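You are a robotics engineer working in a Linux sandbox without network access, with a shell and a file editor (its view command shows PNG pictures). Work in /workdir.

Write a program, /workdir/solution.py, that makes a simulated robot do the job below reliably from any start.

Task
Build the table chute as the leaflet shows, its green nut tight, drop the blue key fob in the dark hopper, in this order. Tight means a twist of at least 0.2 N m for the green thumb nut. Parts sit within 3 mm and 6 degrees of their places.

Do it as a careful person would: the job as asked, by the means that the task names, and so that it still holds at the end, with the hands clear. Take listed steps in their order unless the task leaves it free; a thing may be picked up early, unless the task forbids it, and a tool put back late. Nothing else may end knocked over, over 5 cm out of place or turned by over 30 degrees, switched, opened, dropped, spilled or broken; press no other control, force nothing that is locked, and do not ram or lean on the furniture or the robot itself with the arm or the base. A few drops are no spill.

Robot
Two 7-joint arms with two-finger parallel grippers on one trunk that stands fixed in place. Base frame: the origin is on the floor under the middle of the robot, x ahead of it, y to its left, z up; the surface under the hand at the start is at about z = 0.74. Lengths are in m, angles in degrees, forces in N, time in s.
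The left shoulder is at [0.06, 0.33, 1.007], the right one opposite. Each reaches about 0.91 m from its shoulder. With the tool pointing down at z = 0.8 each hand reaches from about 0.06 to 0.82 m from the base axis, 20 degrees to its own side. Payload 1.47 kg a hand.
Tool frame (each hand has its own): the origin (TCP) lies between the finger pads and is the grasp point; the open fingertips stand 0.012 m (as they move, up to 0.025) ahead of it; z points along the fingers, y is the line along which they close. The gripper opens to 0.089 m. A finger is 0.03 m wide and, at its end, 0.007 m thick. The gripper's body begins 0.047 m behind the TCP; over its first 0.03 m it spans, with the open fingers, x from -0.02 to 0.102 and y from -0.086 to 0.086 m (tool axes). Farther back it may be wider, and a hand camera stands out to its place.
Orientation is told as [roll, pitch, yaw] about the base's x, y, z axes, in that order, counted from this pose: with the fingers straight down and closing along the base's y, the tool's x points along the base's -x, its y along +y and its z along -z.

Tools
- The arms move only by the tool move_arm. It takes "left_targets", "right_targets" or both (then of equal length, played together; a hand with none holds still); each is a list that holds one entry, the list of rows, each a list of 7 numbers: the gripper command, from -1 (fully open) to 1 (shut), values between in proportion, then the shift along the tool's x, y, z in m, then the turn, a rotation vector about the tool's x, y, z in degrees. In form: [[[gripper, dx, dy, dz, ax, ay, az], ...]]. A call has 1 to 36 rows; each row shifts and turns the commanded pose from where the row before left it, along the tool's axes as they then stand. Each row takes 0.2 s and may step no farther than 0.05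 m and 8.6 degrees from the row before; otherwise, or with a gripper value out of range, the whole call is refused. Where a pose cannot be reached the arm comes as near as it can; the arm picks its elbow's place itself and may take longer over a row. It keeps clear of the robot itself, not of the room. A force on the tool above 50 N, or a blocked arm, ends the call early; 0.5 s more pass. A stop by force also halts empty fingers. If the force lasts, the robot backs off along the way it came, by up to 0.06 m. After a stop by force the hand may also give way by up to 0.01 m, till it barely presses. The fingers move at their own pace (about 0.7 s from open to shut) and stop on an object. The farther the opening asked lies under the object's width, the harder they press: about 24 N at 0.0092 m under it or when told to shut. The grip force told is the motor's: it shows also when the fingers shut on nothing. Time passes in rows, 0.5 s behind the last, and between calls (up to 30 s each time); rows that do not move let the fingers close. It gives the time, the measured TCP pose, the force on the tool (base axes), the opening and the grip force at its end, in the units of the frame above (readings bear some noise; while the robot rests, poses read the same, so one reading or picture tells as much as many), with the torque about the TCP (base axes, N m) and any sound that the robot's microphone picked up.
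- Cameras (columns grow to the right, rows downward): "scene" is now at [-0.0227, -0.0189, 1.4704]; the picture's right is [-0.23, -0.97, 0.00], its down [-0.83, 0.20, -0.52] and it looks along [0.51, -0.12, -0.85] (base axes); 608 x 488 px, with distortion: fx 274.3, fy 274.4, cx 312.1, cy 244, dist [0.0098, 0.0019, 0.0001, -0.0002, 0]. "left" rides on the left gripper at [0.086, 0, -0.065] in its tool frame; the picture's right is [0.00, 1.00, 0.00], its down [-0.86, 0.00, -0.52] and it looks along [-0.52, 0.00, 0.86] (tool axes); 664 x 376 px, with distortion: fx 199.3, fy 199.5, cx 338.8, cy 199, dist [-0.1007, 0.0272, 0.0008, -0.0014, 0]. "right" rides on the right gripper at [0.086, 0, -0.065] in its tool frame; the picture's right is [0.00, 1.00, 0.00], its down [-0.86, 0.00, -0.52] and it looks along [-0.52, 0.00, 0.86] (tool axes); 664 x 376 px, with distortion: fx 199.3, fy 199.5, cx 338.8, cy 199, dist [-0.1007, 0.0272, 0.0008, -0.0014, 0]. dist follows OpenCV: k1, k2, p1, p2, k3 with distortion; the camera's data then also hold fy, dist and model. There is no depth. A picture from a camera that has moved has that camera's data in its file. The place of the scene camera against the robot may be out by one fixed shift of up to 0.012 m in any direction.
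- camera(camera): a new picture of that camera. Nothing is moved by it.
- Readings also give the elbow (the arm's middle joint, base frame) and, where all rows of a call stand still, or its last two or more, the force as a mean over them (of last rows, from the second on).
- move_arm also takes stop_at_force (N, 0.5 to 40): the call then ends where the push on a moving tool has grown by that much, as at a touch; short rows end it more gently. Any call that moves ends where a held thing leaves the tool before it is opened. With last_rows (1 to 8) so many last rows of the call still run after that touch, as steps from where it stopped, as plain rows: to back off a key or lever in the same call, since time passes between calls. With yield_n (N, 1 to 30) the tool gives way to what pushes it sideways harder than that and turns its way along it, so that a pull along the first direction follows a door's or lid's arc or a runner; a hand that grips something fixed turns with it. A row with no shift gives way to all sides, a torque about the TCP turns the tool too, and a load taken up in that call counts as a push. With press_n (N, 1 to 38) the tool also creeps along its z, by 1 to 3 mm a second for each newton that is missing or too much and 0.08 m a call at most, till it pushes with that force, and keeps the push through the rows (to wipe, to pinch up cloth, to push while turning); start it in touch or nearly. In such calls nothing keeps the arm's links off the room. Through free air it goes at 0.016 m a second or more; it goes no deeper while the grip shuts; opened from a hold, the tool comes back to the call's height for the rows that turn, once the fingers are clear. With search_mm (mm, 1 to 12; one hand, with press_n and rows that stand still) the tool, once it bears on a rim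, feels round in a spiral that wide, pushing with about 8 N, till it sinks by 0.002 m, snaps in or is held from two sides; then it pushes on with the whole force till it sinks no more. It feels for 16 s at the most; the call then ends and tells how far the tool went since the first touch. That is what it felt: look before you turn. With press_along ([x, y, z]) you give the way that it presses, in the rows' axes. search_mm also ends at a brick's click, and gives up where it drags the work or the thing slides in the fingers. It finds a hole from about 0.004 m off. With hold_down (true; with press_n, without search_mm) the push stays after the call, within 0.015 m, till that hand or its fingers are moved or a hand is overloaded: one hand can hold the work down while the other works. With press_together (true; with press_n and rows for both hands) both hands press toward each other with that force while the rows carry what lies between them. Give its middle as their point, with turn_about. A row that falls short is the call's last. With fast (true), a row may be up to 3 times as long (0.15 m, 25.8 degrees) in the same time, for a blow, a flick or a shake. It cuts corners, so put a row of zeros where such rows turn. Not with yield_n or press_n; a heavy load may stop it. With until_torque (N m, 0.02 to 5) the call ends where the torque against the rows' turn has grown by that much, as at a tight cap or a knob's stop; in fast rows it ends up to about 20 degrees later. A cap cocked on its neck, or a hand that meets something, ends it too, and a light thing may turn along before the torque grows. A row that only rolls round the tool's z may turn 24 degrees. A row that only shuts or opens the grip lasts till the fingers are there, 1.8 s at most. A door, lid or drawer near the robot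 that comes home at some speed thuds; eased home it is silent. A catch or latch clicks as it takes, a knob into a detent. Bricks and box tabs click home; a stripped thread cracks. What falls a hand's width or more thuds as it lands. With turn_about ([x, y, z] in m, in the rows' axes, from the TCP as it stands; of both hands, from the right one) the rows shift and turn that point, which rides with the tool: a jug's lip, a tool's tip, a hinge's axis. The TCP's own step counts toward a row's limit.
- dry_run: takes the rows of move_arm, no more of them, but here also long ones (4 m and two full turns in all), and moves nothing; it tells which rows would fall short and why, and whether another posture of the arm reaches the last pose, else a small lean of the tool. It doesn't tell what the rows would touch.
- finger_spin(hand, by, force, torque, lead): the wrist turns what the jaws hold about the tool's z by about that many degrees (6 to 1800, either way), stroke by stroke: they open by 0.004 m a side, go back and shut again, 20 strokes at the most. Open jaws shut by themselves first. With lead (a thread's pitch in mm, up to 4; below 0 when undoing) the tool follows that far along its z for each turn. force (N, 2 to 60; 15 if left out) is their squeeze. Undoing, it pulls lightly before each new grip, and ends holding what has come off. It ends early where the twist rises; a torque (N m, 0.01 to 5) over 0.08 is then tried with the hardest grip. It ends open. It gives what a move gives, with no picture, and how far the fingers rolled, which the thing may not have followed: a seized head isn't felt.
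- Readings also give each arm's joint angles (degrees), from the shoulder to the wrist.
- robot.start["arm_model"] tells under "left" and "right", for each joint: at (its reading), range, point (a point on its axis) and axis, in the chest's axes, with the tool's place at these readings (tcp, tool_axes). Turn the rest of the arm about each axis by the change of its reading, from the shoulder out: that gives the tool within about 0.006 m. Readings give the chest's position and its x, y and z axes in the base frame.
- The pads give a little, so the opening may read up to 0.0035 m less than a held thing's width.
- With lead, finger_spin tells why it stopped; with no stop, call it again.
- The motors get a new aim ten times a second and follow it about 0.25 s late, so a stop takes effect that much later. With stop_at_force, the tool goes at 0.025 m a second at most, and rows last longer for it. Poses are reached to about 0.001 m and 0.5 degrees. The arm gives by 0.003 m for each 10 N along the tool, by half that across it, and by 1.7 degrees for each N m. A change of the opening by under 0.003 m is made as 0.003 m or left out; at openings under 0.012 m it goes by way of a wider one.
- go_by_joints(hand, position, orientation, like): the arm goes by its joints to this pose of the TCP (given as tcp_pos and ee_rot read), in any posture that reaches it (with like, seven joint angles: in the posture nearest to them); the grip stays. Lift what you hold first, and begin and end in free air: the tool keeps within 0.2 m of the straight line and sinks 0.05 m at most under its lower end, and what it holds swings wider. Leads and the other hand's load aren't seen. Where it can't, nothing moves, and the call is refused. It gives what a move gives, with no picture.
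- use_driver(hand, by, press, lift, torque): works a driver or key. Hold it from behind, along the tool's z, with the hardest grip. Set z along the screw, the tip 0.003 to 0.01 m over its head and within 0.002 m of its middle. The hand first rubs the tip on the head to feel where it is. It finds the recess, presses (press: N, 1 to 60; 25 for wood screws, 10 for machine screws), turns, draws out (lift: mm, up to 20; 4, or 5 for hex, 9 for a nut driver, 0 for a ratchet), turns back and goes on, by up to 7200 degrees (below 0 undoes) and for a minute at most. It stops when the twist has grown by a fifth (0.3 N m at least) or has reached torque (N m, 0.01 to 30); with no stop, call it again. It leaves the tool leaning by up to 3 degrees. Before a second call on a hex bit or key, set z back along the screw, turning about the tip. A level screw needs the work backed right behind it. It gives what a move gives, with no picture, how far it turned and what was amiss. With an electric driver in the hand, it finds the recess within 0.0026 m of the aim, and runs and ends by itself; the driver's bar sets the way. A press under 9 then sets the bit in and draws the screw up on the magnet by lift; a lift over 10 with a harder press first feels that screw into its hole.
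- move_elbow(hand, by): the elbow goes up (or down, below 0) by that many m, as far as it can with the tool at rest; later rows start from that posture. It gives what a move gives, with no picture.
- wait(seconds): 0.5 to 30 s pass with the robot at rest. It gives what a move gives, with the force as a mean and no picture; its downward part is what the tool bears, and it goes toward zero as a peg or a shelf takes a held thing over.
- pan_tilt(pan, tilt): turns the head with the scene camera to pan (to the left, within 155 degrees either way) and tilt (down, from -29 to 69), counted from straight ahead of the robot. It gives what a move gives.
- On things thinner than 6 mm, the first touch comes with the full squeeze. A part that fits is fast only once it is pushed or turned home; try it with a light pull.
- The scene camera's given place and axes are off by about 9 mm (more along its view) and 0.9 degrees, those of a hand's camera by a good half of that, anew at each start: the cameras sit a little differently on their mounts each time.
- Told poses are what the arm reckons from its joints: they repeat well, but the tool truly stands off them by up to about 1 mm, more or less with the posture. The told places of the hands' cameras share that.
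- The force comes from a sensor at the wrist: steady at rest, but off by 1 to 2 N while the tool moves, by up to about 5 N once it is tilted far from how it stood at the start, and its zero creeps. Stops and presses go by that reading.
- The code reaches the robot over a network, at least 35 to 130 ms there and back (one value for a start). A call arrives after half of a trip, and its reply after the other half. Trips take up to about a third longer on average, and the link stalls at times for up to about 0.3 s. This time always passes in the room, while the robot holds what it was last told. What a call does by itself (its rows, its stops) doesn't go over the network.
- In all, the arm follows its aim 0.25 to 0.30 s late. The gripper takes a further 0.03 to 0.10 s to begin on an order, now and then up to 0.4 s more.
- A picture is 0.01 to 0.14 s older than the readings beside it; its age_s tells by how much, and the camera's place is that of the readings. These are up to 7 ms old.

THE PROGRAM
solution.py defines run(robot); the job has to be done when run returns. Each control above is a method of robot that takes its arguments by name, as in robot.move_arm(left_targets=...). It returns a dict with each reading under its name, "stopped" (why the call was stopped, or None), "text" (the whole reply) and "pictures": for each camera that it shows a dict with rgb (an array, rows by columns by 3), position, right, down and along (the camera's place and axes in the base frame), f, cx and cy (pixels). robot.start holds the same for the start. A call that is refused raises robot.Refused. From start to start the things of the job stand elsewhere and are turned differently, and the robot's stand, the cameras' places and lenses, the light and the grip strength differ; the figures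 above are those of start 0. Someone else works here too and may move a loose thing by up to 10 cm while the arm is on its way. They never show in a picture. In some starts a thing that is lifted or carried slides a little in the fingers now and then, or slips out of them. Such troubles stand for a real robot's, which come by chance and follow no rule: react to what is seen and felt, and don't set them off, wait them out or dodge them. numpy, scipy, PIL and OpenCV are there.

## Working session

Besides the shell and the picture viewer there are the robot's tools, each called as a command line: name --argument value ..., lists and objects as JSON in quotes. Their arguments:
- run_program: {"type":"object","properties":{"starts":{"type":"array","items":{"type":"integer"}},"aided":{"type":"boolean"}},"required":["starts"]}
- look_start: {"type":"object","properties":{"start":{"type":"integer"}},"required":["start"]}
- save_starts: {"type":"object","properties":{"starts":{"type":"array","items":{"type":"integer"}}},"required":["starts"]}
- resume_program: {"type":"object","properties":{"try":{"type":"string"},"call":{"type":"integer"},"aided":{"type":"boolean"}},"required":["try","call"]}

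Start 0 reads:
time: 0.0
left_tcp_pos: [0.3913, -0.0126, 1.1608]
left_ee_rot: [0.0, 0.0, 0.0]
left_force: [0.0, 0.0, 0.0]
left_moment: [0.0, 0.0, 0.0]
left_grip_width: 0.0888
left_grip_force: 0.1
left_joint angles: [41.9, 2.9, 4.3, 81.5, -0.3, 95.6, -133.8]
left_elbow: [0.1072, 0.2821, 1.2969]
right_tcp_pos: [0.3037, -0.2468, 1.1584]
right_ee_rot: [0.1, 0.0, 0.1]
right_force: [0.0, 0.0, 0.0]
right_moment: [0.0, 0.0, 0.0]
right_grip_width: 0.0888
right_grip_force: 0.0
right_joint angles: [62.4, -44.7, -22.7, 117.7, -16.2, 104.0, -138.3]
right_elbow: [-0.001, -0.491, 1.2491]
chest position: [0.0001, -0.0, 1.0069]
chest axes: [[1.0, 0.0004, 0.0], [-0.0004, 1.0, 0.0], [0.0, 0.0, 1.0]]
head pan, tilt: [-13.4, 58.4]
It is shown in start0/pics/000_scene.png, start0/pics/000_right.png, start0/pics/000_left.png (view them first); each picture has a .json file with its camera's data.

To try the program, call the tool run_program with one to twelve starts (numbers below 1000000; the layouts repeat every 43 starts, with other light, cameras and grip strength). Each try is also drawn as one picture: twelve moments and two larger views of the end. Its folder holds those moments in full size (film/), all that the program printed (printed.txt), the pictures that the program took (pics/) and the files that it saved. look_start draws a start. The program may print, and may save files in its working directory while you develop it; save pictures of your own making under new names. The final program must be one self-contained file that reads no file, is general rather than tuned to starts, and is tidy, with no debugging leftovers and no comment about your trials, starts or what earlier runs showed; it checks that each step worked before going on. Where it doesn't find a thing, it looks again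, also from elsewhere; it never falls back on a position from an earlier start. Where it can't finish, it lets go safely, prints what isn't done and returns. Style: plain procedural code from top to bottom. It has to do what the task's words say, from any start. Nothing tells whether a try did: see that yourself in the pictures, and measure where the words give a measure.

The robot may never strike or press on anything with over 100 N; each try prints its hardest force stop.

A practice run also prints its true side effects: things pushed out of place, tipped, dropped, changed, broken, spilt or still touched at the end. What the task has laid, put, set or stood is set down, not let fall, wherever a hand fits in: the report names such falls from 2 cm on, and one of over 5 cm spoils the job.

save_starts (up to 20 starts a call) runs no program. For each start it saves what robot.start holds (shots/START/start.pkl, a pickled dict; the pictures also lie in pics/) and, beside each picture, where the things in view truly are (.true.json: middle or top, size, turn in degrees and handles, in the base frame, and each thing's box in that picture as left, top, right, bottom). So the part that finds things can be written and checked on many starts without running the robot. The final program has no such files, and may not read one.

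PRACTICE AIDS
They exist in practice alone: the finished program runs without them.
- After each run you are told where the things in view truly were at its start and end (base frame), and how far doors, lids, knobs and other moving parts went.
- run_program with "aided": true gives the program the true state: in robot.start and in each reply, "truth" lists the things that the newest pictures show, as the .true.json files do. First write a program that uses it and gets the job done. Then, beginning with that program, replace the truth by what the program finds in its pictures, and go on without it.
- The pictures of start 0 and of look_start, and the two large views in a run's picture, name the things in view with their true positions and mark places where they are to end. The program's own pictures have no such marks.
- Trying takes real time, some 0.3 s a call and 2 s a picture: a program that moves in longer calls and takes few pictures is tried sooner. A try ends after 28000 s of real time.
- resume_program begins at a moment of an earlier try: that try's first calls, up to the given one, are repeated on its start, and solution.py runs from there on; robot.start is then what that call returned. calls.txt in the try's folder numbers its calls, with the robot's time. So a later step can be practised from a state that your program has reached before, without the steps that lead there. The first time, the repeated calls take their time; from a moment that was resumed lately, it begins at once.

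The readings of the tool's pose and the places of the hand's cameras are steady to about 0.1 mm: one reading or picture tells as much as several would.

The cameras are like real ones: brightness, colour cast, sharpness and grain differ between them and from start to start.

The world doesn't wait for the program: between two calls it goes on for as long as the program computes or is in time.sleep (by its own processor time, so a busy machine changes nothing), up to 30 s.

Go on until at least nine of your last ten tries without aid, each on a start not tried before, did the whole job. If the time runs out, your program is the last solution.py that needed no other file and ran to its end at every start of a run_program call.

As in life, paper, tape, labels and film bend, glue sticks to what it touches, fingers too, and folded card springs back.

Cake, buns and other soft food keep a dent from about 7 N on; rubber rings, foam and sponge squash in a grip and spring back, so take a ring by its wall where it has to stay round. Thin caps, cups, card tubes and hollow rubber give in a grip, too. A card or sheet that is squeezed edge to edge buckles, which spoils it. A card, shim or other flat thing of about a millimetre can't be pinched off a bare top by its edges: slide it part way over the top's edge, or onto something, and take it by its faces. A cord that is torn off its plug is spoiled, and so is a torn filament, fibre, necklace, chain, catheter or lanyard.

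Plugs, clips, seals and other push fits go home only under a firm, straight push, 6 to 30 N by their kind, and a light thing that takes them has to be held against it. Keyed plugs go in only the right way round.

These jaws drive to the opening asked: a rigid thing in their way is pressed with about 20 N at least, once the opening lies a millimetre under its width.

```bash
cd /workdir; ls -laR . | head -100; for f in start0/pics/*.json; do echo $f; cat $f; echo; done
```

```text
.:
total 16
drwxr-xr-x  4 agent agent 4096 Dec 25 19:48 .
drwxr-xr-x 22 root  root  4096 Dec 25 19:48 ..
drwxr-xr-x  2 agent agent 4096 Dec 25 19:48 pics
drwxr-xr-x  3 agent agent 4096 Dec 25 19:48 start0

./pics:
total 8
drwxr-xr-x 2 agent agent 4096 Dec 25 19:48 .
drwxr-xr-x 4 agent agent 4096 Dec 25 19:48 ..

./start0:
total 12
drwxr-xr-x 3 agent agent 4096 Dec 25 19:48 .
drwxr-xr-x 4 agent agent 4096 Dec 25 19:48 ..
drwxr-xr-x 2 agent agent 4096 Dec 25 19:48 pics

./start0/pics:
total 1168
drwxr-xr-x 2 agent agent   4096 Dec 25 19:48 .
drwxr-xr-x 3 agent agent   4096 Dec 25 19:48 ..
-rw-r--r-- 1 agent agent    274 Jan  1  1970 000_left.json
-rw-r--r-- 1 agent agent 334929 Jan  1  1970 000_left.png
-rw-r--r-- 1 agent agent    274 Jan  1  1970 000_right.json
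-rw-r--r-- 1 agent agent 402470 Jan  1  1970 000_right.png
-rw-r--r-- 1 agent agent    276 Jan  1  1970 000_scene.json
-rw-r--r-- 1 agent agent 431659 Jan  1  1970 000_scene.png
start0/pics/000_left.json
{"position": [0.3051, -0.0132, 1.2251], "right": [-0.002, 1.0, -0.0005], "down": [0.8553, 0.002, 0.5181], "along": [0.5181, 0.0006, -0.8553], "f": 199.3, "cx": 338.8, "cy": 199.0, "fy": 199.5, "dist": [-0.1007, 0.0272, 0.0008, -0.0014, 0], "model": "radial", "age_s": 0.021}
start0/pics/000_right.json
{"position": [0.2182, -0.2472, 1.2231], "right": [-0.0035, 1.0, 0.0009], "down": [0.8556, 0.0026, 0.5177], "along": [0.5177, 0.0025, -0.8556], "f": 199.3, "cx": 338.8, "cy": 199.0, "fy": 199.5, "dist": [-0.1007, 0.0272, 0.0008, -0.0014, 0], "model": "radial", "age_s": 0.05}
start0/pics/000_scene.json
{"position": [-0.0227, -0.0189, 1.4704], "right": [-0.2307, -0.973, 0.0], "down": [-0.8287, 0.1965, -0.5241], "along": [0.51, -0.1209, -0.8516], "f": 274.3, "cx": 312.1, "cy": 244.0, "fy": 274.4, "dist": [0.0098, 0.0019, 0.0001, -0.0002, 0], "model": "radial", "age_s": 0.022}
```

View /workdir/start0/pics/000_scene.png

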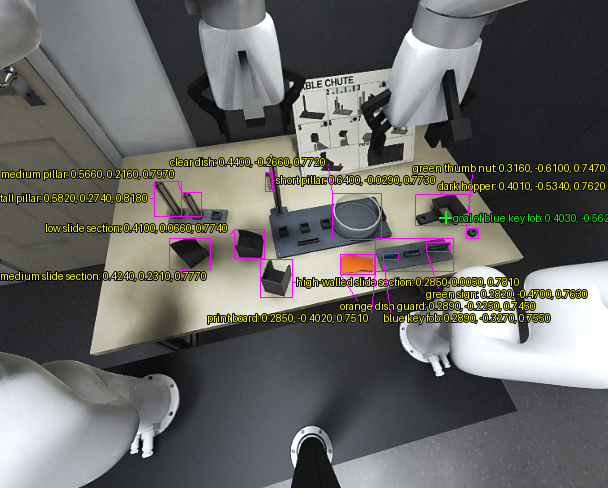

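View /workdir/start0/pics/000_right.png

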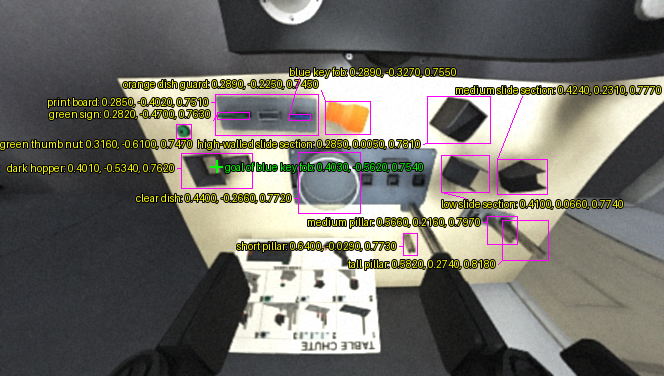

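View /workdir/start0/pics/000_left.png

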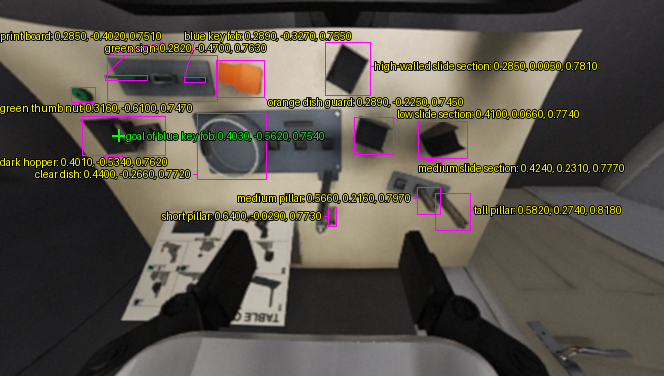

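save_starts --starts '[0,1,2,3,4,5,6,7,8,9,10,11,12,13,14,15,16,17,18,19]'

```text
shots/0: start.pkl, pics/000_scene.true.json, pics/000_right.true.json, pics/000_left.true.json
shots/1: start.pkl, pics/000_scene.true.json, pics/000_right.true.json, pics/000_left.true.json
shots/2: start.pkl, pics/000_scene.true.json, pics/000_right.true.json, pics/000_left.true.json
shots/3: start.pkl, pics/000_scene.true.json, pics/000_right.true.json, pics/000_left.true.json
shots/4: start.pkl, pics/000_scene.true.json, pics/000_right.true.json, pics/000_left.true.json
shots/5: start.pkl, pics/000_scene.true.json, pics/000_right.true.json, pics/000_left.true.json
shots/6: start.pkl, pics/000_scene.true.json, pics/000_right.true.json, pics/000_left.true.json
shots/7: start.pkl, pics/000_scene.true.json, pics/000_right.true.json, pics/000_left.true.json
shots/8: start.pkl, pics/000_scene.true.json, pics/000_right.true.json, pics/000_left.true.json
shots/9: start.pkl, pics/000_scene.true.json, pics/000_right.true.json, pics/000_left.true.json
shots/10: start.pkl, pics/000_scene.true.json, pics/000_right.true.json, pics/000_left.true.json
shots/11: start.pkl, pics/000_scene.true.json, pics/000_right.true.json, pics/000_left.true.json
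shots/12: start.pkl, pics/000_scene.true.json, pics/000_right.true.json, pics/000_left.true.json
shots/13: start.pkl, pics/000_scene.true.json, pics/000_right.true.json, pics/000_left.true.json
shots/14: start.pkl, pics/000_scene.true.json, pics/000_right.true.json, pics/000_left.true.json
shots/15: start.pkl, pics/000_scene.true.json, pics/000_right.true.json, pics/000_left.true.json
shots/16: start.pkl, pics/000_scene.true.json, pics/000_right.true.json, pics/000_left.true.json
shots/17: start.pkl, pics/000_scene.true.json, pics/000_right.true.json, pics/000_left.true.json
shots/18: start.pkl, pics/000_scene.true.json, pics/000_right.true.json, pics/000_left.true.json
shots/19: start.pkl, pics/000_scene.true.json, pics/000_right.true.json, pics/000_left.true.json
```

```bash
cd /workdir; nproc; free -g; python3 -V; python3 -c "import cv2, scipy, numpy; print(cv2.__version__, scipy.__version__, numpy.__version__)"; pip list 2>/dev/null | head -50
```

```text
2
               total        used        free      shared  buff/cache   available
Mem:               3           0           3           0           0           3
Swap:              0           0           0
Python 3.13.15
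4.12.0 1.16.1 2.3.5
```

```bash
cd /workdir; ls -R shots/0; cat shots/0/pics/000_scene.true.json; python3 -c "
import pickle
s=pickle.load(open('shots/0/start.pkl','rb'))
for k,v in s.items():
    if k=='pictures':
        for c,p in v.items(): print(c,{a:(b if a!='rgb' else b.shape) for a,b in p.items()})
    else: print(k,':',v)
"
```

```text
shots/0:
pics
start.pkl

shots/0/pics:
000_left.json
000_left.png
000_left.true.json
000_right.json
000_right.png
000_right.true.json
000_scene.json
000_scene.png
000_scene.true.json
{"time_s": 0.0, "things": [{"name": "short pillar", "centre": [0.64, -0.029, 0.773], "size": [0.02, 0.02, 0.066], "yaw": -172.0, "tilt": 0, "foot_top_z": [0.74, 0.806], "box": [265, 172, 272, 191]}, {"name": "low slide section", "centre": [0.41, 0.066, 0.774], "size": [0.065, 0.056, 0.068], "yaw": -104.0, "tilt": 0, "foot_top_z": [0.74, 0.808], "box": [234, 229, 264, 258]}, {"name": "medium pillar", "centre": [0.566, 0.216, 0.797], "size": [0.02, 0.02, 0.102], "yaw": -105.0, "tilt": 0, "foot_top_z": [0.746, 0.848], "box": [181, 192, 201, 216]}, {"name": "medium slide section", "centre": [0.424, 0.231, 0.777], "size": [0.065, 0.056, 0.075], "yaw": -56.0, "tilt": 0, "foot_top_z": [0.74, 0.815], "box": [169, 238, 210, 269]}, {"name": "tall pillar", "centre": [0.582, 0.274, 0.818], "size": [0.02, 0.02, 0.145], "yaw": -105.0, "tilt": 0, "foot_top_z": [0.746, 0.891], "box": [154, 181, 181, 216]}, {"name": "high-walled slide section", "centre": [0.285, 0.005, 0.781], "size": [0.068, 0.056, 0.083], "yaw": -28.0, "tilt": 0, "foot_top_z": [0.74, 0.823], "box": [260, 259, 292, 297]}, {"name": "dark hopper", "centre": [0.401, -0.534, 0.762], "size": [0.083, 0.14, 0.044], "yaw": 5.0, "tilt": 0, "foot_top_z": [0.74, 0.784], "box": [415, 194, 469, 225]}, {"name":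 "green sign", "centre": [0.282, -0.47, 0.763], "size": [0.06, 0.005, 0.034], "yaw": -92.0, "tilt": 0, "foot_top_z": [0.746, 0.78], "box": [426, 242, 450, 251]}, {"name": "orange dish guard", "centre": [0.289, -0.225, 0.745], "size": [0.058, 0.024, 0.09], "yaw": 165.0, "tilt": 81, "foot_top_z": [0.726, 0.764], "box": [340, 254, 374, 274]}, {"name": "green thumb nut", "centre": [0.316, -0.61, 0.747], "size": [0.027, 0.027, 0.014], "yaw": -75.0, "tilt": 0, "foot_top_z": [0.74, 0.754], "box": [466, 228, 478, 238]}, {"name": "blue key fob", "centre": [0.289, -0.327, 0.755], "size": [0.044, 0.019, 0.006], "yaw": -92.0, "tilt": 90, "foot_top_z": [0.746, 0.765], "box": [383, 253, 398, 259]}, {"name": "dark hopper", "top": [0.403, -0.562, 0.754], "size": [0.048, 0.048], "yaw": 5.0}, {"name": "clear dish", "centre": [0.44, -0.266, 0.772], "size": [0.152, 0.148, 0.049], "yaw": -90.0, "tilt": 0, "foot_top_z": [0.748, 0.797], "box": [332, 193, 381, 239]}, {"name": "print board", "centre": [0.285, -0.402, 0.751], "size": [0.22, 0.072, 0.022], "yaw": -92.0, "tilt": 0, "foot_top_z": [0.74, 0.762], "box": [375, 238, 453, 271]}]}stopped : None
text : time: 0.0
left_tcp_pos: [0.3913, -0.0126, 1.1608]
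left_ee_rot: [0.0, 0.0, 0.0]
left_force: [0.0, 0.0, 0.0]
left_moment: [0.0, 0.0, 0.0]
left_grip_width: 0.0888
left_grip_force: 0.1
left_joint angles: [41.9, 2.9, 4.3, 81.5, -0.3, 95.6, -133.8]
left_elbow: [0.1072, 0.2821, 1.2969]
right_tcp_pos: [0.3037, -0.2468, 1.1584]
right_ee_rot: [0.1, 0.0, 0.1]
right_force: [0.0, 0.0, 0.0]
right_moment: [0.0, 0.0, 0.0]
right_grip_width: 0.0888
right_grip_force: 0.0
right_joint angles: [62.4, -44.7, -22.7, 117.7, -16.2, 104.0, -138.3]
right_elbow: [-0.001, -0.491, 1.2491]
chest position: [0.0001, -0.0, 1.0069]
chest axes: [[1.0, 0.0004, 0.0], [-0.0004, 1.0, 0.0], [0.0, 0.0, 1.0]]
head pan, tilt: [-13.4, 58.4]
time : 0.0
left_tcp_pos : [0.3913, -0.0126, 1.1608]
left_ee_rot : [0.0, 0.0, 0.0]
left_force : [0.0, 0.0, 0.0]
left_moment : [0.0, 0.0, 0.0]
left_grip_width : 0.0888
left_grip_force : 0.1
left_joint angles : [41.9, 2.9, 4.3, 81.5, -0.3, 95.6, -133.8]
left_elbow : [0.1072, 0.2821, 1.2969]
right_tcp_pos : [0.3037, -0.2468, 1.1584]
right_ee_rot : [0.1, 0.0, 0.1]
right_force : [0.0, 0.0, 0.0]
right_moment : [0.0, 0.0, 0.0]
right_grip_width : 0.0888
right_grip_force : 0.0
right_joint angles : [62.4, -44.7, -22.7, 117.7, -16.2, 104.0, -138.3]
right_elbow : [-0.001, -0.491, 1.2491]
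chest position : [0.0001, -0.0, 1.0069]
chest axes : [[1.0, 0.0004, 0.0], [-0.0004, 1.0, 0.0], [0.0, 0.0, 1.0]]
head pan, tilt : [-13.4, 58.4]
scene {'position': array([-0.0227, -0.0189,  1.4704]), 'right': array([-0.2307, -0.973 ,  0.    ]), 'down': array([-0.8287,  0.1965, -0.5241]), 'along': array([ 0.51  , -0.1209, -0.8516]), 'f': 274.3, 'cx': 312.1, 'cy': 244.0, 'fy': 274.4, 'dist': array([ 0.0098,  0.0019,  0.0001, -0.0002,  0.    ]), 'model': 'radial', 'age_s': 0.022, 'rgb': (488, 608, 3)}
right {'position': array([ 0.2182, -0.2472,  1.2231]), 'right': array([-3.5e-03,  1.0e+00,  9.0e-04]), 'down': array([0.8556, 0.0026, 0.5177]), 'along': array([ 0.5177,  0.0025, -0.8556]), 'f': 199.3, 'cx': 338.8, 'cy': 199.0, 'fy': 199.5, 'dist': array([-0.1007,  0.0272,  0.0008, -0.0014,  0.    ]), 'model': 'radial', 'age_s': 0.05, 'rgb': (376, 664, 3)}
left {'position': array([ 0.3051, -0.0132,  1.2251]), 'right': array([-2.e-03,  1.e+00, -5.e-04]), 'down': array([0.8553, 0.002 , 0.5181]), 'along': array([ 5.181e-01,  6.000e-04, -8.553e-01]), 'f': 199.3, 'cx': 338.8, 'cy': 199.0, 'fy': 199.5, 'dist': array([-0.1007,  0.0272,  0.0008, -0.0014,  0.    ]), 'model': 'radial', 'age_s': 0.021, 'rgb': (376, 664, 3)}
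arm_model : {'left': {'at': [41.92, 2.93, 4.26, 81.47, -0.26, 95.6, -133.83], 'range': [[-175.0, 175.0], [-116.0, 118.0], [-175.0, 175.0], [-3.0, 181.0], [-175.0, 175.0], [-95.0, 178.0], [-175.0, 175.0]], 'point': [[0.06, 0.33, 0.0], [0.06, 0.33, 0.0], [0.0711, 0.32, 0.2926], [0.1074, 0.2822, 0.2899], [0.3385, 0.042, 0.4006], [0.3385, 0.042, 0.4006], [0.3912, -0.0128, 0.3036]], 'axis': [[0.0, 0.0, -1.0], [0.6682, 0.744, 0.0], [-0.038, 0.0341, -0.9987], [0.7215, 0.6924, -0.0038], [-0.6893, 0.7178, -0.0978], [0.7212, 0.6927, 0.0007], [-0.0007, -0.0003, 1.0]], 'slides': [False, False, False, False, False, False, False], 'tcp': [0.3913, -0.0127, 0.1538], 'tool_axes': [[-1.0, -0.0003, -0.0007], [-0.0003, 1.0, 0.0003], [0.0007, 0.0003, -1.0]]}, 'right': {'at': [62.39, -44.65, -22.66, 117.71, -16.16, 104.01, -138.29], 'range': [[-175.0, 175.0], [-116.0, 118.0], [-175.0, 175.0], [-3.0, 181.0], [-175.0, 175.0], [-95.0, 178.0], [-175.0, 175.0]], 'point': [[0.06, -0.33, 0.0], [0.06, -0.33, 0.0], [-0.0354, -0.5125, 0.2084], [-0.0015, -0.4913, 0.2425], [0.247, -0.2981, 0.398], [0.247, -0.2981, 0.398], [0.3037, -0.2473, 0.3011]], 'axis': [[0.0, 0.0, 1.0], [-0.8862, 0.4634, 0.0], [-0.3257, -0.6228, 0.7114], [-0.6908, 0.6705, 0.2708], [0.723, 0.6466, 0.2434], [-0.6668, 0.7453, 0.0008], [0.0004, 0.0015, -1.0]], 'slides': [False, False, False, False, False, False, False], 'tcp': [0.3038, -0.247, 0.1513], 'tool_axes': [[-1.0, -0.0019, -0.0004], [-0.0019, 1.0, 0.0015], [0.0004, 0.0015, -1.0]]}}
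```

View /workdir/shots/0/pics/000_scene.png

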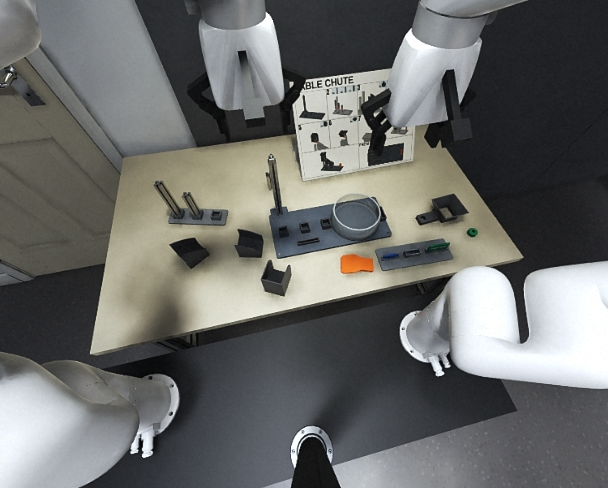

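save_starts --starts '[20,21,22,23,24,25,26,27,28,29,30,31,32,33,34,35,36,37,38,39]'

```text
shots/20: start.pkl, pics/000_scene.true.json, pics/000_right.true.json, pics/000_left.true.json
shots/21: start.pkl, pics/000_scene.true.json, pics/000_right.true.json, pics/000_left.true.json
shots/22: start.pkl, pics/000_scene.true.json, pics/000_right.true.json, pics/000_left.true.json
shots/23: start.pkl, pics/000_scene.true.json, pics/000_right.true.json, pics/000_left.true.json
shots/24: start.pkl, pics/000_scene.true.json, pics/000_right.true.json, pics/000_left.true.json
shots/25: start.pkl, pics/000_scene.true.json, pics/000_right.true.json, pics/000_left.true.json
shots/26: start.pkl, pics/000_scene.true.json, pics/000_right.true.json, pics/000_left.true.json
shots/27: start.pkl, pics/000_scene.true.json, pics/000_right.true.json, pics/000_left.true.json
shots/28: start.pkl, pics/000_scene.true.json, pics/000_right.true.json, pics/000_left.true.json
shots/29: start.pkl, pics/000_scene.true.json, pics/000_right.true.json, pics/000_left.true.json
shots/30: start.pkl, pics/000_scene.true.json, pics/000_right.true.json, pics/000_left.true.json
shots/31: start.pkl, pics/000_scene.true.json, pics/000_right.true.json, pics/000_left.true.json
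shots/32: start.pkl, pics/000_scene.true.json, pics/000_right.true.json, pics/000_left.true.json
shots/33: start.pkl, pics/000_scene.true.json, pics/000_right.true.json, pics/000_left.true.json
shots/34: start.pkl, pics/000_scene.true.json, pics/000_right.true.json, pics/000_left.true.json
shots/35: start.pkl, pics/000_scene.true.json, pics/000_right.true.json, pics/000_left.true.json
shots/36: start.pkl, pics/000_scene.true.json, pics/000_right.true.json, pics/000_left.true.json
shots/37: start.pkl, pics/000_scene.true.json, pics/000_right.true.json, pics/000_left.true.json
shots/38: start.pkl, pics/000_scene.true.json, pics/000_right.true.json, pics/000_left.true.json
shots/39: start.pkl, pics/000_scene.true.json, pics/000_right.true.json, pics/000_left.true.json
```

```bash
cd /workdir; mkdir -p dev view; cat > dev/mont.py <<'E'
import sys,cv2,numpy as np
def mont(ims,cols,out):
    h=max(i.shape[0] for i in ims); w=max(i.shape[1] for i in ims)
    rows=(len(ims)+cols-1)//cols
    M=np.zeros((rows*h,cols*w,3),np.uint8)
    for k,i in enumerate(ims):
        M[k//cols*h:k//cols*h+i.shape[0],k%cols*w:k%cols*w+i.shape[1]]=i
    cv2.imwrite(out,M)
E
cat > dev/m1.py <<'E'
import sys;sys.path.insert(0,'dev')
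from mont import *
for g in range(2):
    ims=[]
    for s in range(1+g*6,7+g*6):
        i=cv2.imread(f'shots/{s}/pics/000_scene.png')[30:400]
        cv2.putText(i,str(s),(5,25),0,0.8,(0,255,255),2); ims.append(i)
    mont(ims,2,f'view/m{g}.png')
E
python3 dev/m1.py
```

```text
(no output)
```

View /workdir/view/m0.png

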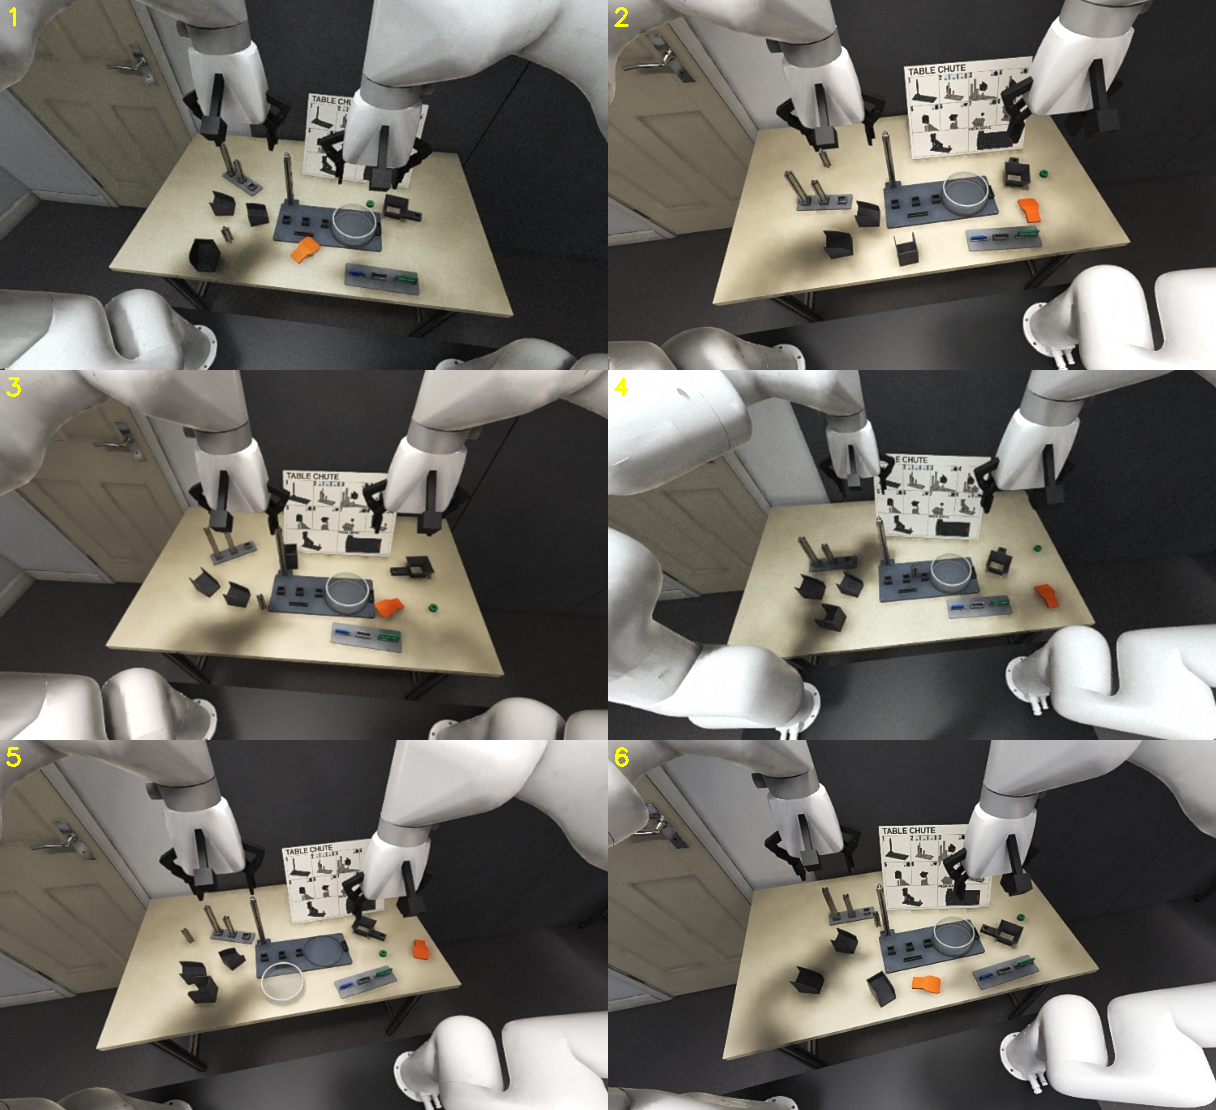

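View /workdir/view/m1.png

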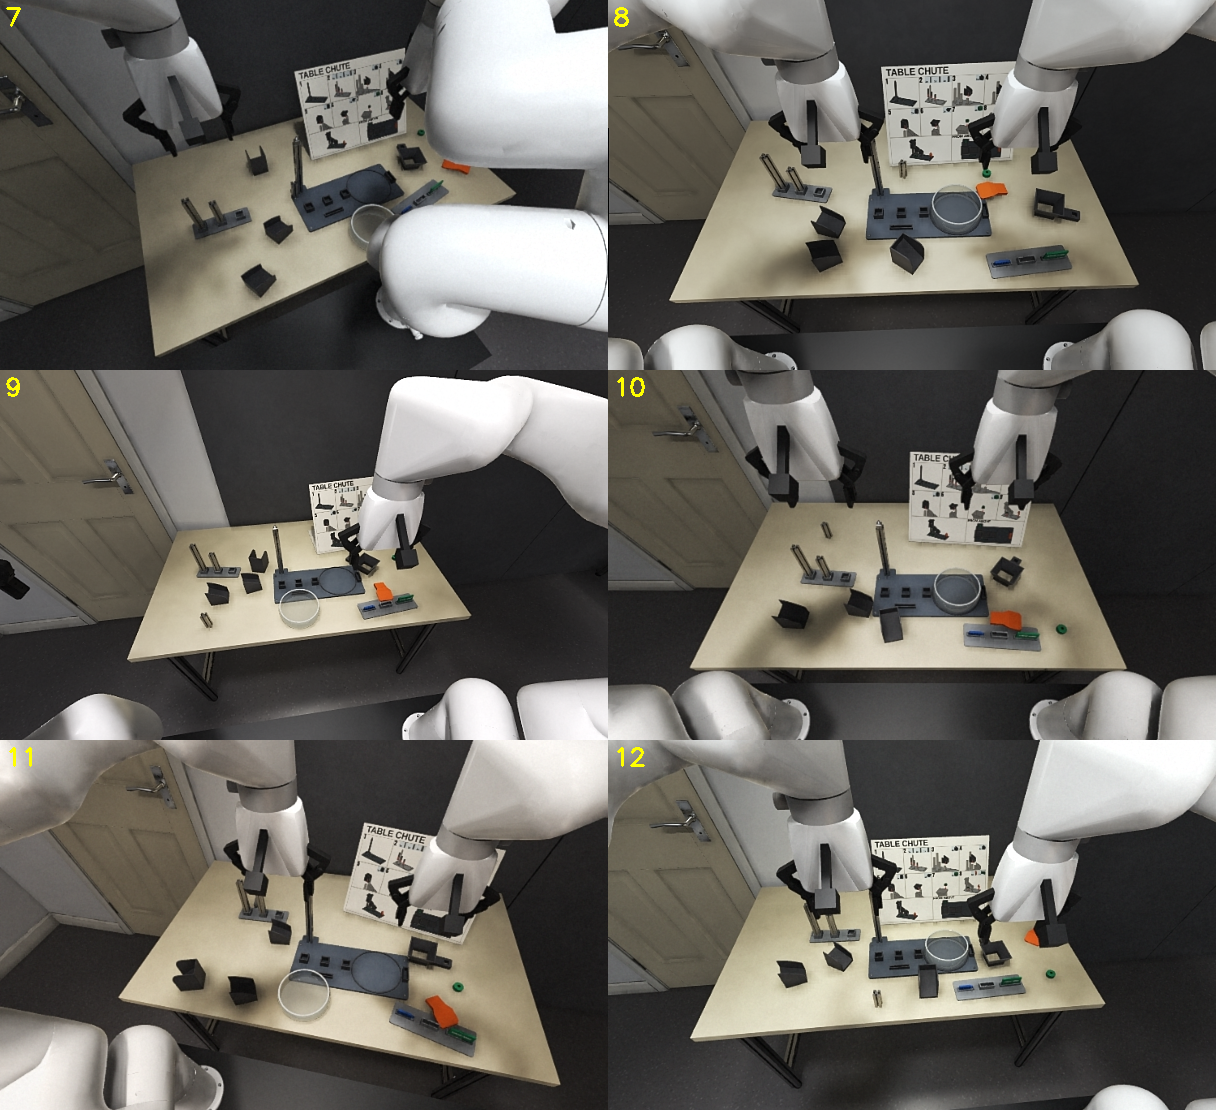

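```bash
cd /workdir; cat > dev/tab.py <<'E'
import json,glob,collections,sys
D=collections.defaultdict(dict)
for s in range(43):
    for f in glob.glob(f'shots/{s}/pics/*.true.json'):
        for t in json.load(open(f))['things']:
            n=t['name']+(' top' if 'top' in t else '')
            D[n][s]=t
for n in D:
    print('==',n,len(D[n]))
    if len(sys.argv)>1 and not any(a in n for a in sys.argv[1:]): continue
    for s,t in D[n].items():
        print(s,t.get('centre',t.get('top')),t['size'],t['yaw'],t.get('tilt'),t.get('foot_top_z'))
E
python3 dev/tab.py short high-walled "clear dish"
```

```text
== short pillar 40
0 [0.64, -0.029, 0.773] [0.02, 0.02, 0.066] -172.0 0 [0.74, 0.806]
1 [0.395, 0.341, 0.773] [0.02, 0.02, 0.066] -100.0 0 [0.74, 0.806]
2 [0.713, 0.242, 0.773] [0.02, 0.02, 0.066] 147.0 0 [0.74, 0.806]
3 [0.428, 0.217, 0.773] [0.02, 0.02, 0.066] -148.0 0 [0.74, 0.806]
4 [0.453, -0.036, 0.781] [0.02, 0.02, 0.066] 99.0 0 [0.748, 0.814]
5 [0.694, 0.355, 0.773] [0.02, 0.02, 0.066] 136.0 0 [0.74, 0.806]
6 [0.632, -0.009, 0.773] [0.02, 0.02, 0.066] -81.0 0 [0.74, 0.806]
7 [0.51, -0.216, 0.781] [0.02, 0.02, 0.066] 82.0 0 [0.748, 0.814]
8 [0.649, 0.04, 0.773] [0.02, 0.02, 0.066] 153.0 0 [0.74, 0.806]
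9 [0.497, 0.283, 0.773] [0.02, 0.02, 0.066] 87.0 0 [0.74, 0.806]
10 [0.703, 0.349, 0.773] [0.02, 0.02, 0.066] -112.0 0 [0.74, 0.806]
11 [0.726, 0.399, 0.75] [0.02, 0.02, 0.066] -80.0 90 [0.74, 0.76]
12 [0.462, 0.064, 0.773] [0.02, 0.02, 0.066] -98.0 0 [0.74, 0.806]
13 [0.426, 0.363, 0.773] [0.02, 0.02, 0.066] -82.0 0 [0.74, 0.806]
14 [0.905, 0.316, 0.773] [0.02, 0.02, 0.066] -125.0 0 [0.74, 0.806]
15 [0.511, -0.079, 0.781] [0.02, 0.02, 0.066] 168.0 0 [0.748, 0.814]
16 [0.5, 0.165, 0.773] [0.02, 0.02, 0.066] -114.0 0 [0.74, 0.806]
17 [0.414, 0.143, 0.773] [0.02, 0.02, 0.066] 35.0 0 [0.74, 0.806]
18 [0.585, -0.064, 0.773] [0.02, 0.02, 0.066] 126.0 0 [0.74, 0.806]
19 [0.688, 0.132, 0.773] [0.02, 0.02, 0.066] -53.0 0 [0.74, 0.806]
20 [0.516, 0.167, 0.773] [0.02, 0.02, 0.066] -28.0 0 [0.74, 0.806]
21 [0.675, 0.265, 0.773] [0.02, 0.02, 0.066] 166.0 0 [0.74, 0.806]
22 [0.502, 0.217, 0.773] [0.02, 0.02, 0.066] -127.0 0 [0.74, 0.806]
23 [0.721, -0.03, 0.773] [0.02, 0.02, 0.066] 48.0 0 [0.74, 0.806]
24 [0.722, 0.358, 0.773] [0.02, 0.02, 0.066] 139.0 0 [0.74, 0.806]
25 [0.612, 0.184, 0.773] [0.02, 0.02, 0.066] -142.0 0 [0.74, 0.806]
26 [0.666, 0.176, 0.773] [0.02, 0.02, 0.066] -145.0 0 [0.74, 0.806]
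27 [0.372, 0.295, 0.773] [0.02, 0.02, 0.066] -16.0 0 [0.74, 0.806]
28 [0.691, 0.476, 0.773] [0.02, 0.02, 0.066] -138.0 0 [0.74, 0.806]
29 [0.448, 0.268, 0.773] [0.02, 0.02, 0.066] -27.0 0 [0.74, 0.806]
30 [0.408, 0.282, 0.773] [0.02, 0.02, 0.066] 123.0 0 [0.74, 0.806]
31 [0.372, 0.286, 0.773] [0.02, 0.02, 0.066] -57.0 0 [0.74, 0.806]
32 [0.634, 0.036, 0.781] [0.02, 0.02, 0.066] -112.0 0 [0.748, 0.814]
33 [0.397, 0.012, 0.773] [0.02, 0.02, 0.066] -97.0 0 [0.74, 0.806]
34 [0.344, 0.214, 0.773] [0.02, 0.02, 0.066] -31.0 0 [0.74, 0.806]
35 [0.712, 0.185, 0.773] [0.02, 0.02, 0.066] -127.0 0 [0.74, 0.806]
36 [0.76, 0.286, 0.773] [0.02, 0.02, 0.066] -117.0 0 [0.74, 0.806]
37 [0.703, 0.124, 0.773] [0.02, 0.02, 0.066] -69.0 0 [0.74, 0.806]
38 [0.486, 0.228, 0.773] [0.02, 0.02, 0.066] -128.0 0 [0.74, 0.806]
39 [0.611, 0.0, 0.773] [0.02, 0.02, 0.066] -174.0 0 [0.74, 0.806]
== low slide section 40
== medium pillar 40
== medium slide section 40
== tall pillar 40
== high-walled slide section 40
0 [0.285, 0.005, 0.781] [0.068, 0.056, 0.083] -28.0 0 [0.74, 0.823]
1 [0.309, 0.38, 0.781] [0.068, 0.056, 0.083] -176.0 0 [0.74, 0.823]
2 [0.317, -0.004, 0.781] [0.068, 0.056, 0.083] 5.0 0 [0.74, 0.823]
3 [0.63, 0.153, 0.781] [0.068, 0.056, 0.083] 98.0 0 [0.74, 0.823]
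4 [0.303, 0.25, 0.781] [0.068, 0.056, 0.083] 71.0 0 [0.74, 0.823]
5 [0.425, 0.27, 0.781] [0.068, 0.056, 0.083] 83.0 0 [0.74, 0.823]
6 [0.336, 0.018, 0.781] [0.068, 0.056, 0.083] -159.0 0 [0.74, 0.823]
7 [0.695, -0.145, 0.781] [0.068, 0.056, 0.083] 0.0 0 [0.74, 0.823]
8 [0.342, 0.027, 0.781] [0.068, 0.056, 0.083] -126.0 0 [0.74, 0.823]
9 [0.774, 0.102, 0.781] [0.068, 0.056, 0.083] -17.0 0 [0.74, 0.823]
10 [0.313, 0.083, 0.781] [0.068, 0.056, 0.083] -168.0 0 [0.74, 0.823]
11 [0.346, 0.482, 0.781] [0.068, 0.056, 0.083] 108.0 0 [0.74, 0.823]
12 [0.506, -0.088, 0.781] [0.068, 0.056, 0.083] 179.0 0 [0.74, 0.823]
13 [0.696, 0.083, 0.781] [0.068, 0.056, 0.083] 48.0 0 [0.74, 0.823]
14 [0.512, 0.268, 0.781] [0.068, 0.056, 0.083] -44.0 0 [0.74, 0.823]
15 [0.422, 0.098, 0.781] [0.068, 0.056, 0.083] 66.0 0 [0.74, 0.823]
16 [0.586, 0.129, 0.781] [0.068, 0.056, 0.083] -115.0 0 [0.74, 0.823]
17 [0.419, 0.322, 0.781] [0.068, 0.056, 0.083] -134.0 0 [0.74, 0.823]
18 [0.363, 0.215, 0.781] [0.068, 0.056, 0.083] -122.0 0 [0.74, 0.823]
19 [0.467, 0.234, 0.781] [0.068, 0.056, 0.083] -71.0 0 [0.74, 0.823]
20 [0.438, -0.056, 0.781] [0.068, 0.056, 0.083] 7.0 0 [0.74, 0.823]
21 [0.506, 0.316, 0.781] [0.068, 0.056, 0.083] 134.0 0 [0.74, 0.823]
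22 [0.422, 0.242, 0.781] [0.068, 0.056, 0.083] -178.0 0 [0.74, 0.823]
23 [0.397, -0.078, 0.781] [0.068, 0.056, 0.083] 70.0 0 [0.74, 0.823]
24 [0.588, 0.238, 0.781] [0.068, 0.056, 0.083] 109.0 0 [0.74, 0.823]
25 [0.625, 0.523, 0.781] [0.068, 0.056, 0.083] 0.0 0 [0.74, 0.823]
26 [0.348, 0.416, 0.781] [0.068, 0.056, 0.083] -60.0 0 [0.74, 0.823]
27 [0.395, 0.146, 0.781] [0.068, 0.056, 0.083] -2.0 0 [0.74, 0.823]
28 [0.279, 0.324, 0.781] [0.068, 0.056, 0.083] 57.0 0 [0.74, 0.823]
29 [0.476, 0.041, 0.781] [0.068, 0.056, 0.083] 14.0 0 [0.74, 0.823]
30 [0.748, 0.207, 0.781] [0.068, 0.056, 0.083] -144.0 0 [0.74, 0.823]
31 [0.367, 0.359, 0.781] [0.068, 0.056, 0.083] -80.0 0 [0.74, 0.823]
32 [0.89, 0.151, 0.781] [0.068, 0.056, 0.083] -134.0 0 [0.74, 0.823]
33 [0.329, -0.06, 0.781] [0.068, 0.056, 0.083] -56.0 0 [0.74, 0.823]
34 [0.62, 0.181, 0.781] [0.068, 0.056, 0.083] 21.0 0 [0.74, 0.823]
35 [0.383, -0.047, 0.781] [0.068, 0.056, 0.083] -145.0 0 [0.74, 0.823]
36 [0.664, 0.097, 0.781] [0.068, 0.056, 0.083] -3.0 0 [0.74, 0.823]
37 [0.398, 0.284, 0.781] [0.068, 0.056, 0.083] 34.0 0 [0.74, 0.823]
38 [0.435, 0.086, 0.781] [0.068, 0.056, 0.083] -149.0 0 [0.74, 0.823]
39 [0.358, 0.077, 0.781] [0.068, 0.056, 0.083] -41.0 0 [0.74, 0.823]
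== dark hopper 40
== green sign 40
== orange dish guard 40
== green thumb nut 39
== blue key fob 40
== dark hopper top 40
== clear dish 29
0 [0.44, -0.266, 0.772] [0.152, 0.148, 0.049] -90.0 0 [0.748, 0.797]
1 [0.49, -0.066, 0.772] [0.152, 0.148, 0.049] -90.0 0 [0.748, 0.797]
3 [0.49, -0.066, 0.772] [0.152, 0.148, 0.049] -90.0 0 [0.748, 0.797]
4 [0.44, -0.166, 0.772] [0.152, 0.148, 0.049] -90.0 0 [0.748, 0.797]
5 [0.406, 0.005, 0.769] [0.152, 0.148, 0.049] 67.0 4 [0.738, 0.8]
6 [0.49, -0.266, 0.772] [0.152, 0.148, 0.049] -90.0 0 [0.748, 0.797]
7 [0.282, -0.383, 0.764] [0.152, 0.148, 0.049] -179.0 0 [0.74, 0.789]
8 [0.49, -0.116, 0.772] [0.152, 0.148, 0.049] -90.0 0 [0.748, 0.797]
10 [0.44, -0.115, 0.772] [0.152, 0.148, 0.049] -92.0 0 [0.748, 0.797]
11 [0.355, 0.133, 0.769] [0.152, 0.148, 0.049] 179.0 4 [0.739, 0.798]
13 [0.362, -0.021, 0.769] [0.152, 0.148, 0.049] 40.0 4 [0.737, 0.801]
15 [0.395, -0.126, 0.769] [0.152, 0.148, 0.049] -6.0 4 [0.739, 0.798]
16 [0.297, -0.029, 0.769] [0.152, 0.148, 0.049] 45.0 4 [0.737, 0.8]
17 [0.442, -0.024, 0.768] [0.152, 0.148, 0.049] 123.0 3 [0.738, 0.797]
18 [0.327, 0.046, 0.764] [0.152, 0.148, 0.049] -89.0 0 [0.74, 0.789]
19 [0.64, -0.166, 0.772] [0.152, 0.148, 0.049] -90.0 0 [0.748, 0.797]
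20 [0.59, -0.166, 0.772] [0.152, 0.148, 0.049] -90.0 0 [0.748, 0.797]
22 [0.54, -0.216, 0.772] [0.152, 0.148, 0.049] -90.0 0 [0.748, 0.797]
24 [0.44, -0.066, 0.772] [0.152, 0.148, 0.049] -90.0 0 [0.748, 0.797]
25 [0.461, 0.02, 0.769] [0.152, 0.148, 0.049] 173.0 4 [0.739, 0.799]
26 [0.49, -0.016, 0.772] [0.152, 0.148, 0.049] -90.0 0 [0.748, 0.797]
27 [0.54, -0.166, 0.772] [0.152, 0.148, 0.049] -90.0 0 [0.748, 0.797]
28 [0.313, 0.15, 0.769] [0.152, 0.148, 0.049] 98.0 4 [0.739, 0.8]
33 [0.49, -0.166, 0.772] [0.152, 0.148, 0.049] -90.0 0 [0.748, 0.797]
34 [0.361, 0.076, 0.769] [0.152, 0.148, 0.049] 77.0 4 [0.738, 0.8]
35 [0.54, -0.116, 0.772] [0.152, 0.148, 0.049] -90.0 0 [0.748, 0.797]
36 [0.59, -0.216, 0.772] [0.152, 0.148, 0.049] -90.0 0 [0.748, 0.797]
37 [0.54, -0.166, 0.772] [0.152, 0.148, 0.049] -90.0 0 [0.748, 0.797]
39 [0.49, -0.166, 0.772] [0.152, 0.148, 0.049] -90.0 0 [0.748, 0.797]
== print board 28
== pillar board 4
== chute leaflet 1
```

save_starts --starts '[40,41,42]'

```text
shots/40: start.pkl, pics/000_scene.true.json, pics/000_right.true.json, pics/000_left.true.json
shots/41: start.pkl, pics/000_scene.true.json, pics/000_right.true.json, pics/000_left.true.json
shots/42: start.pkl, pics/000_scene.true.json, pics/000_right.true.json, pics/000_left.true.json
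```

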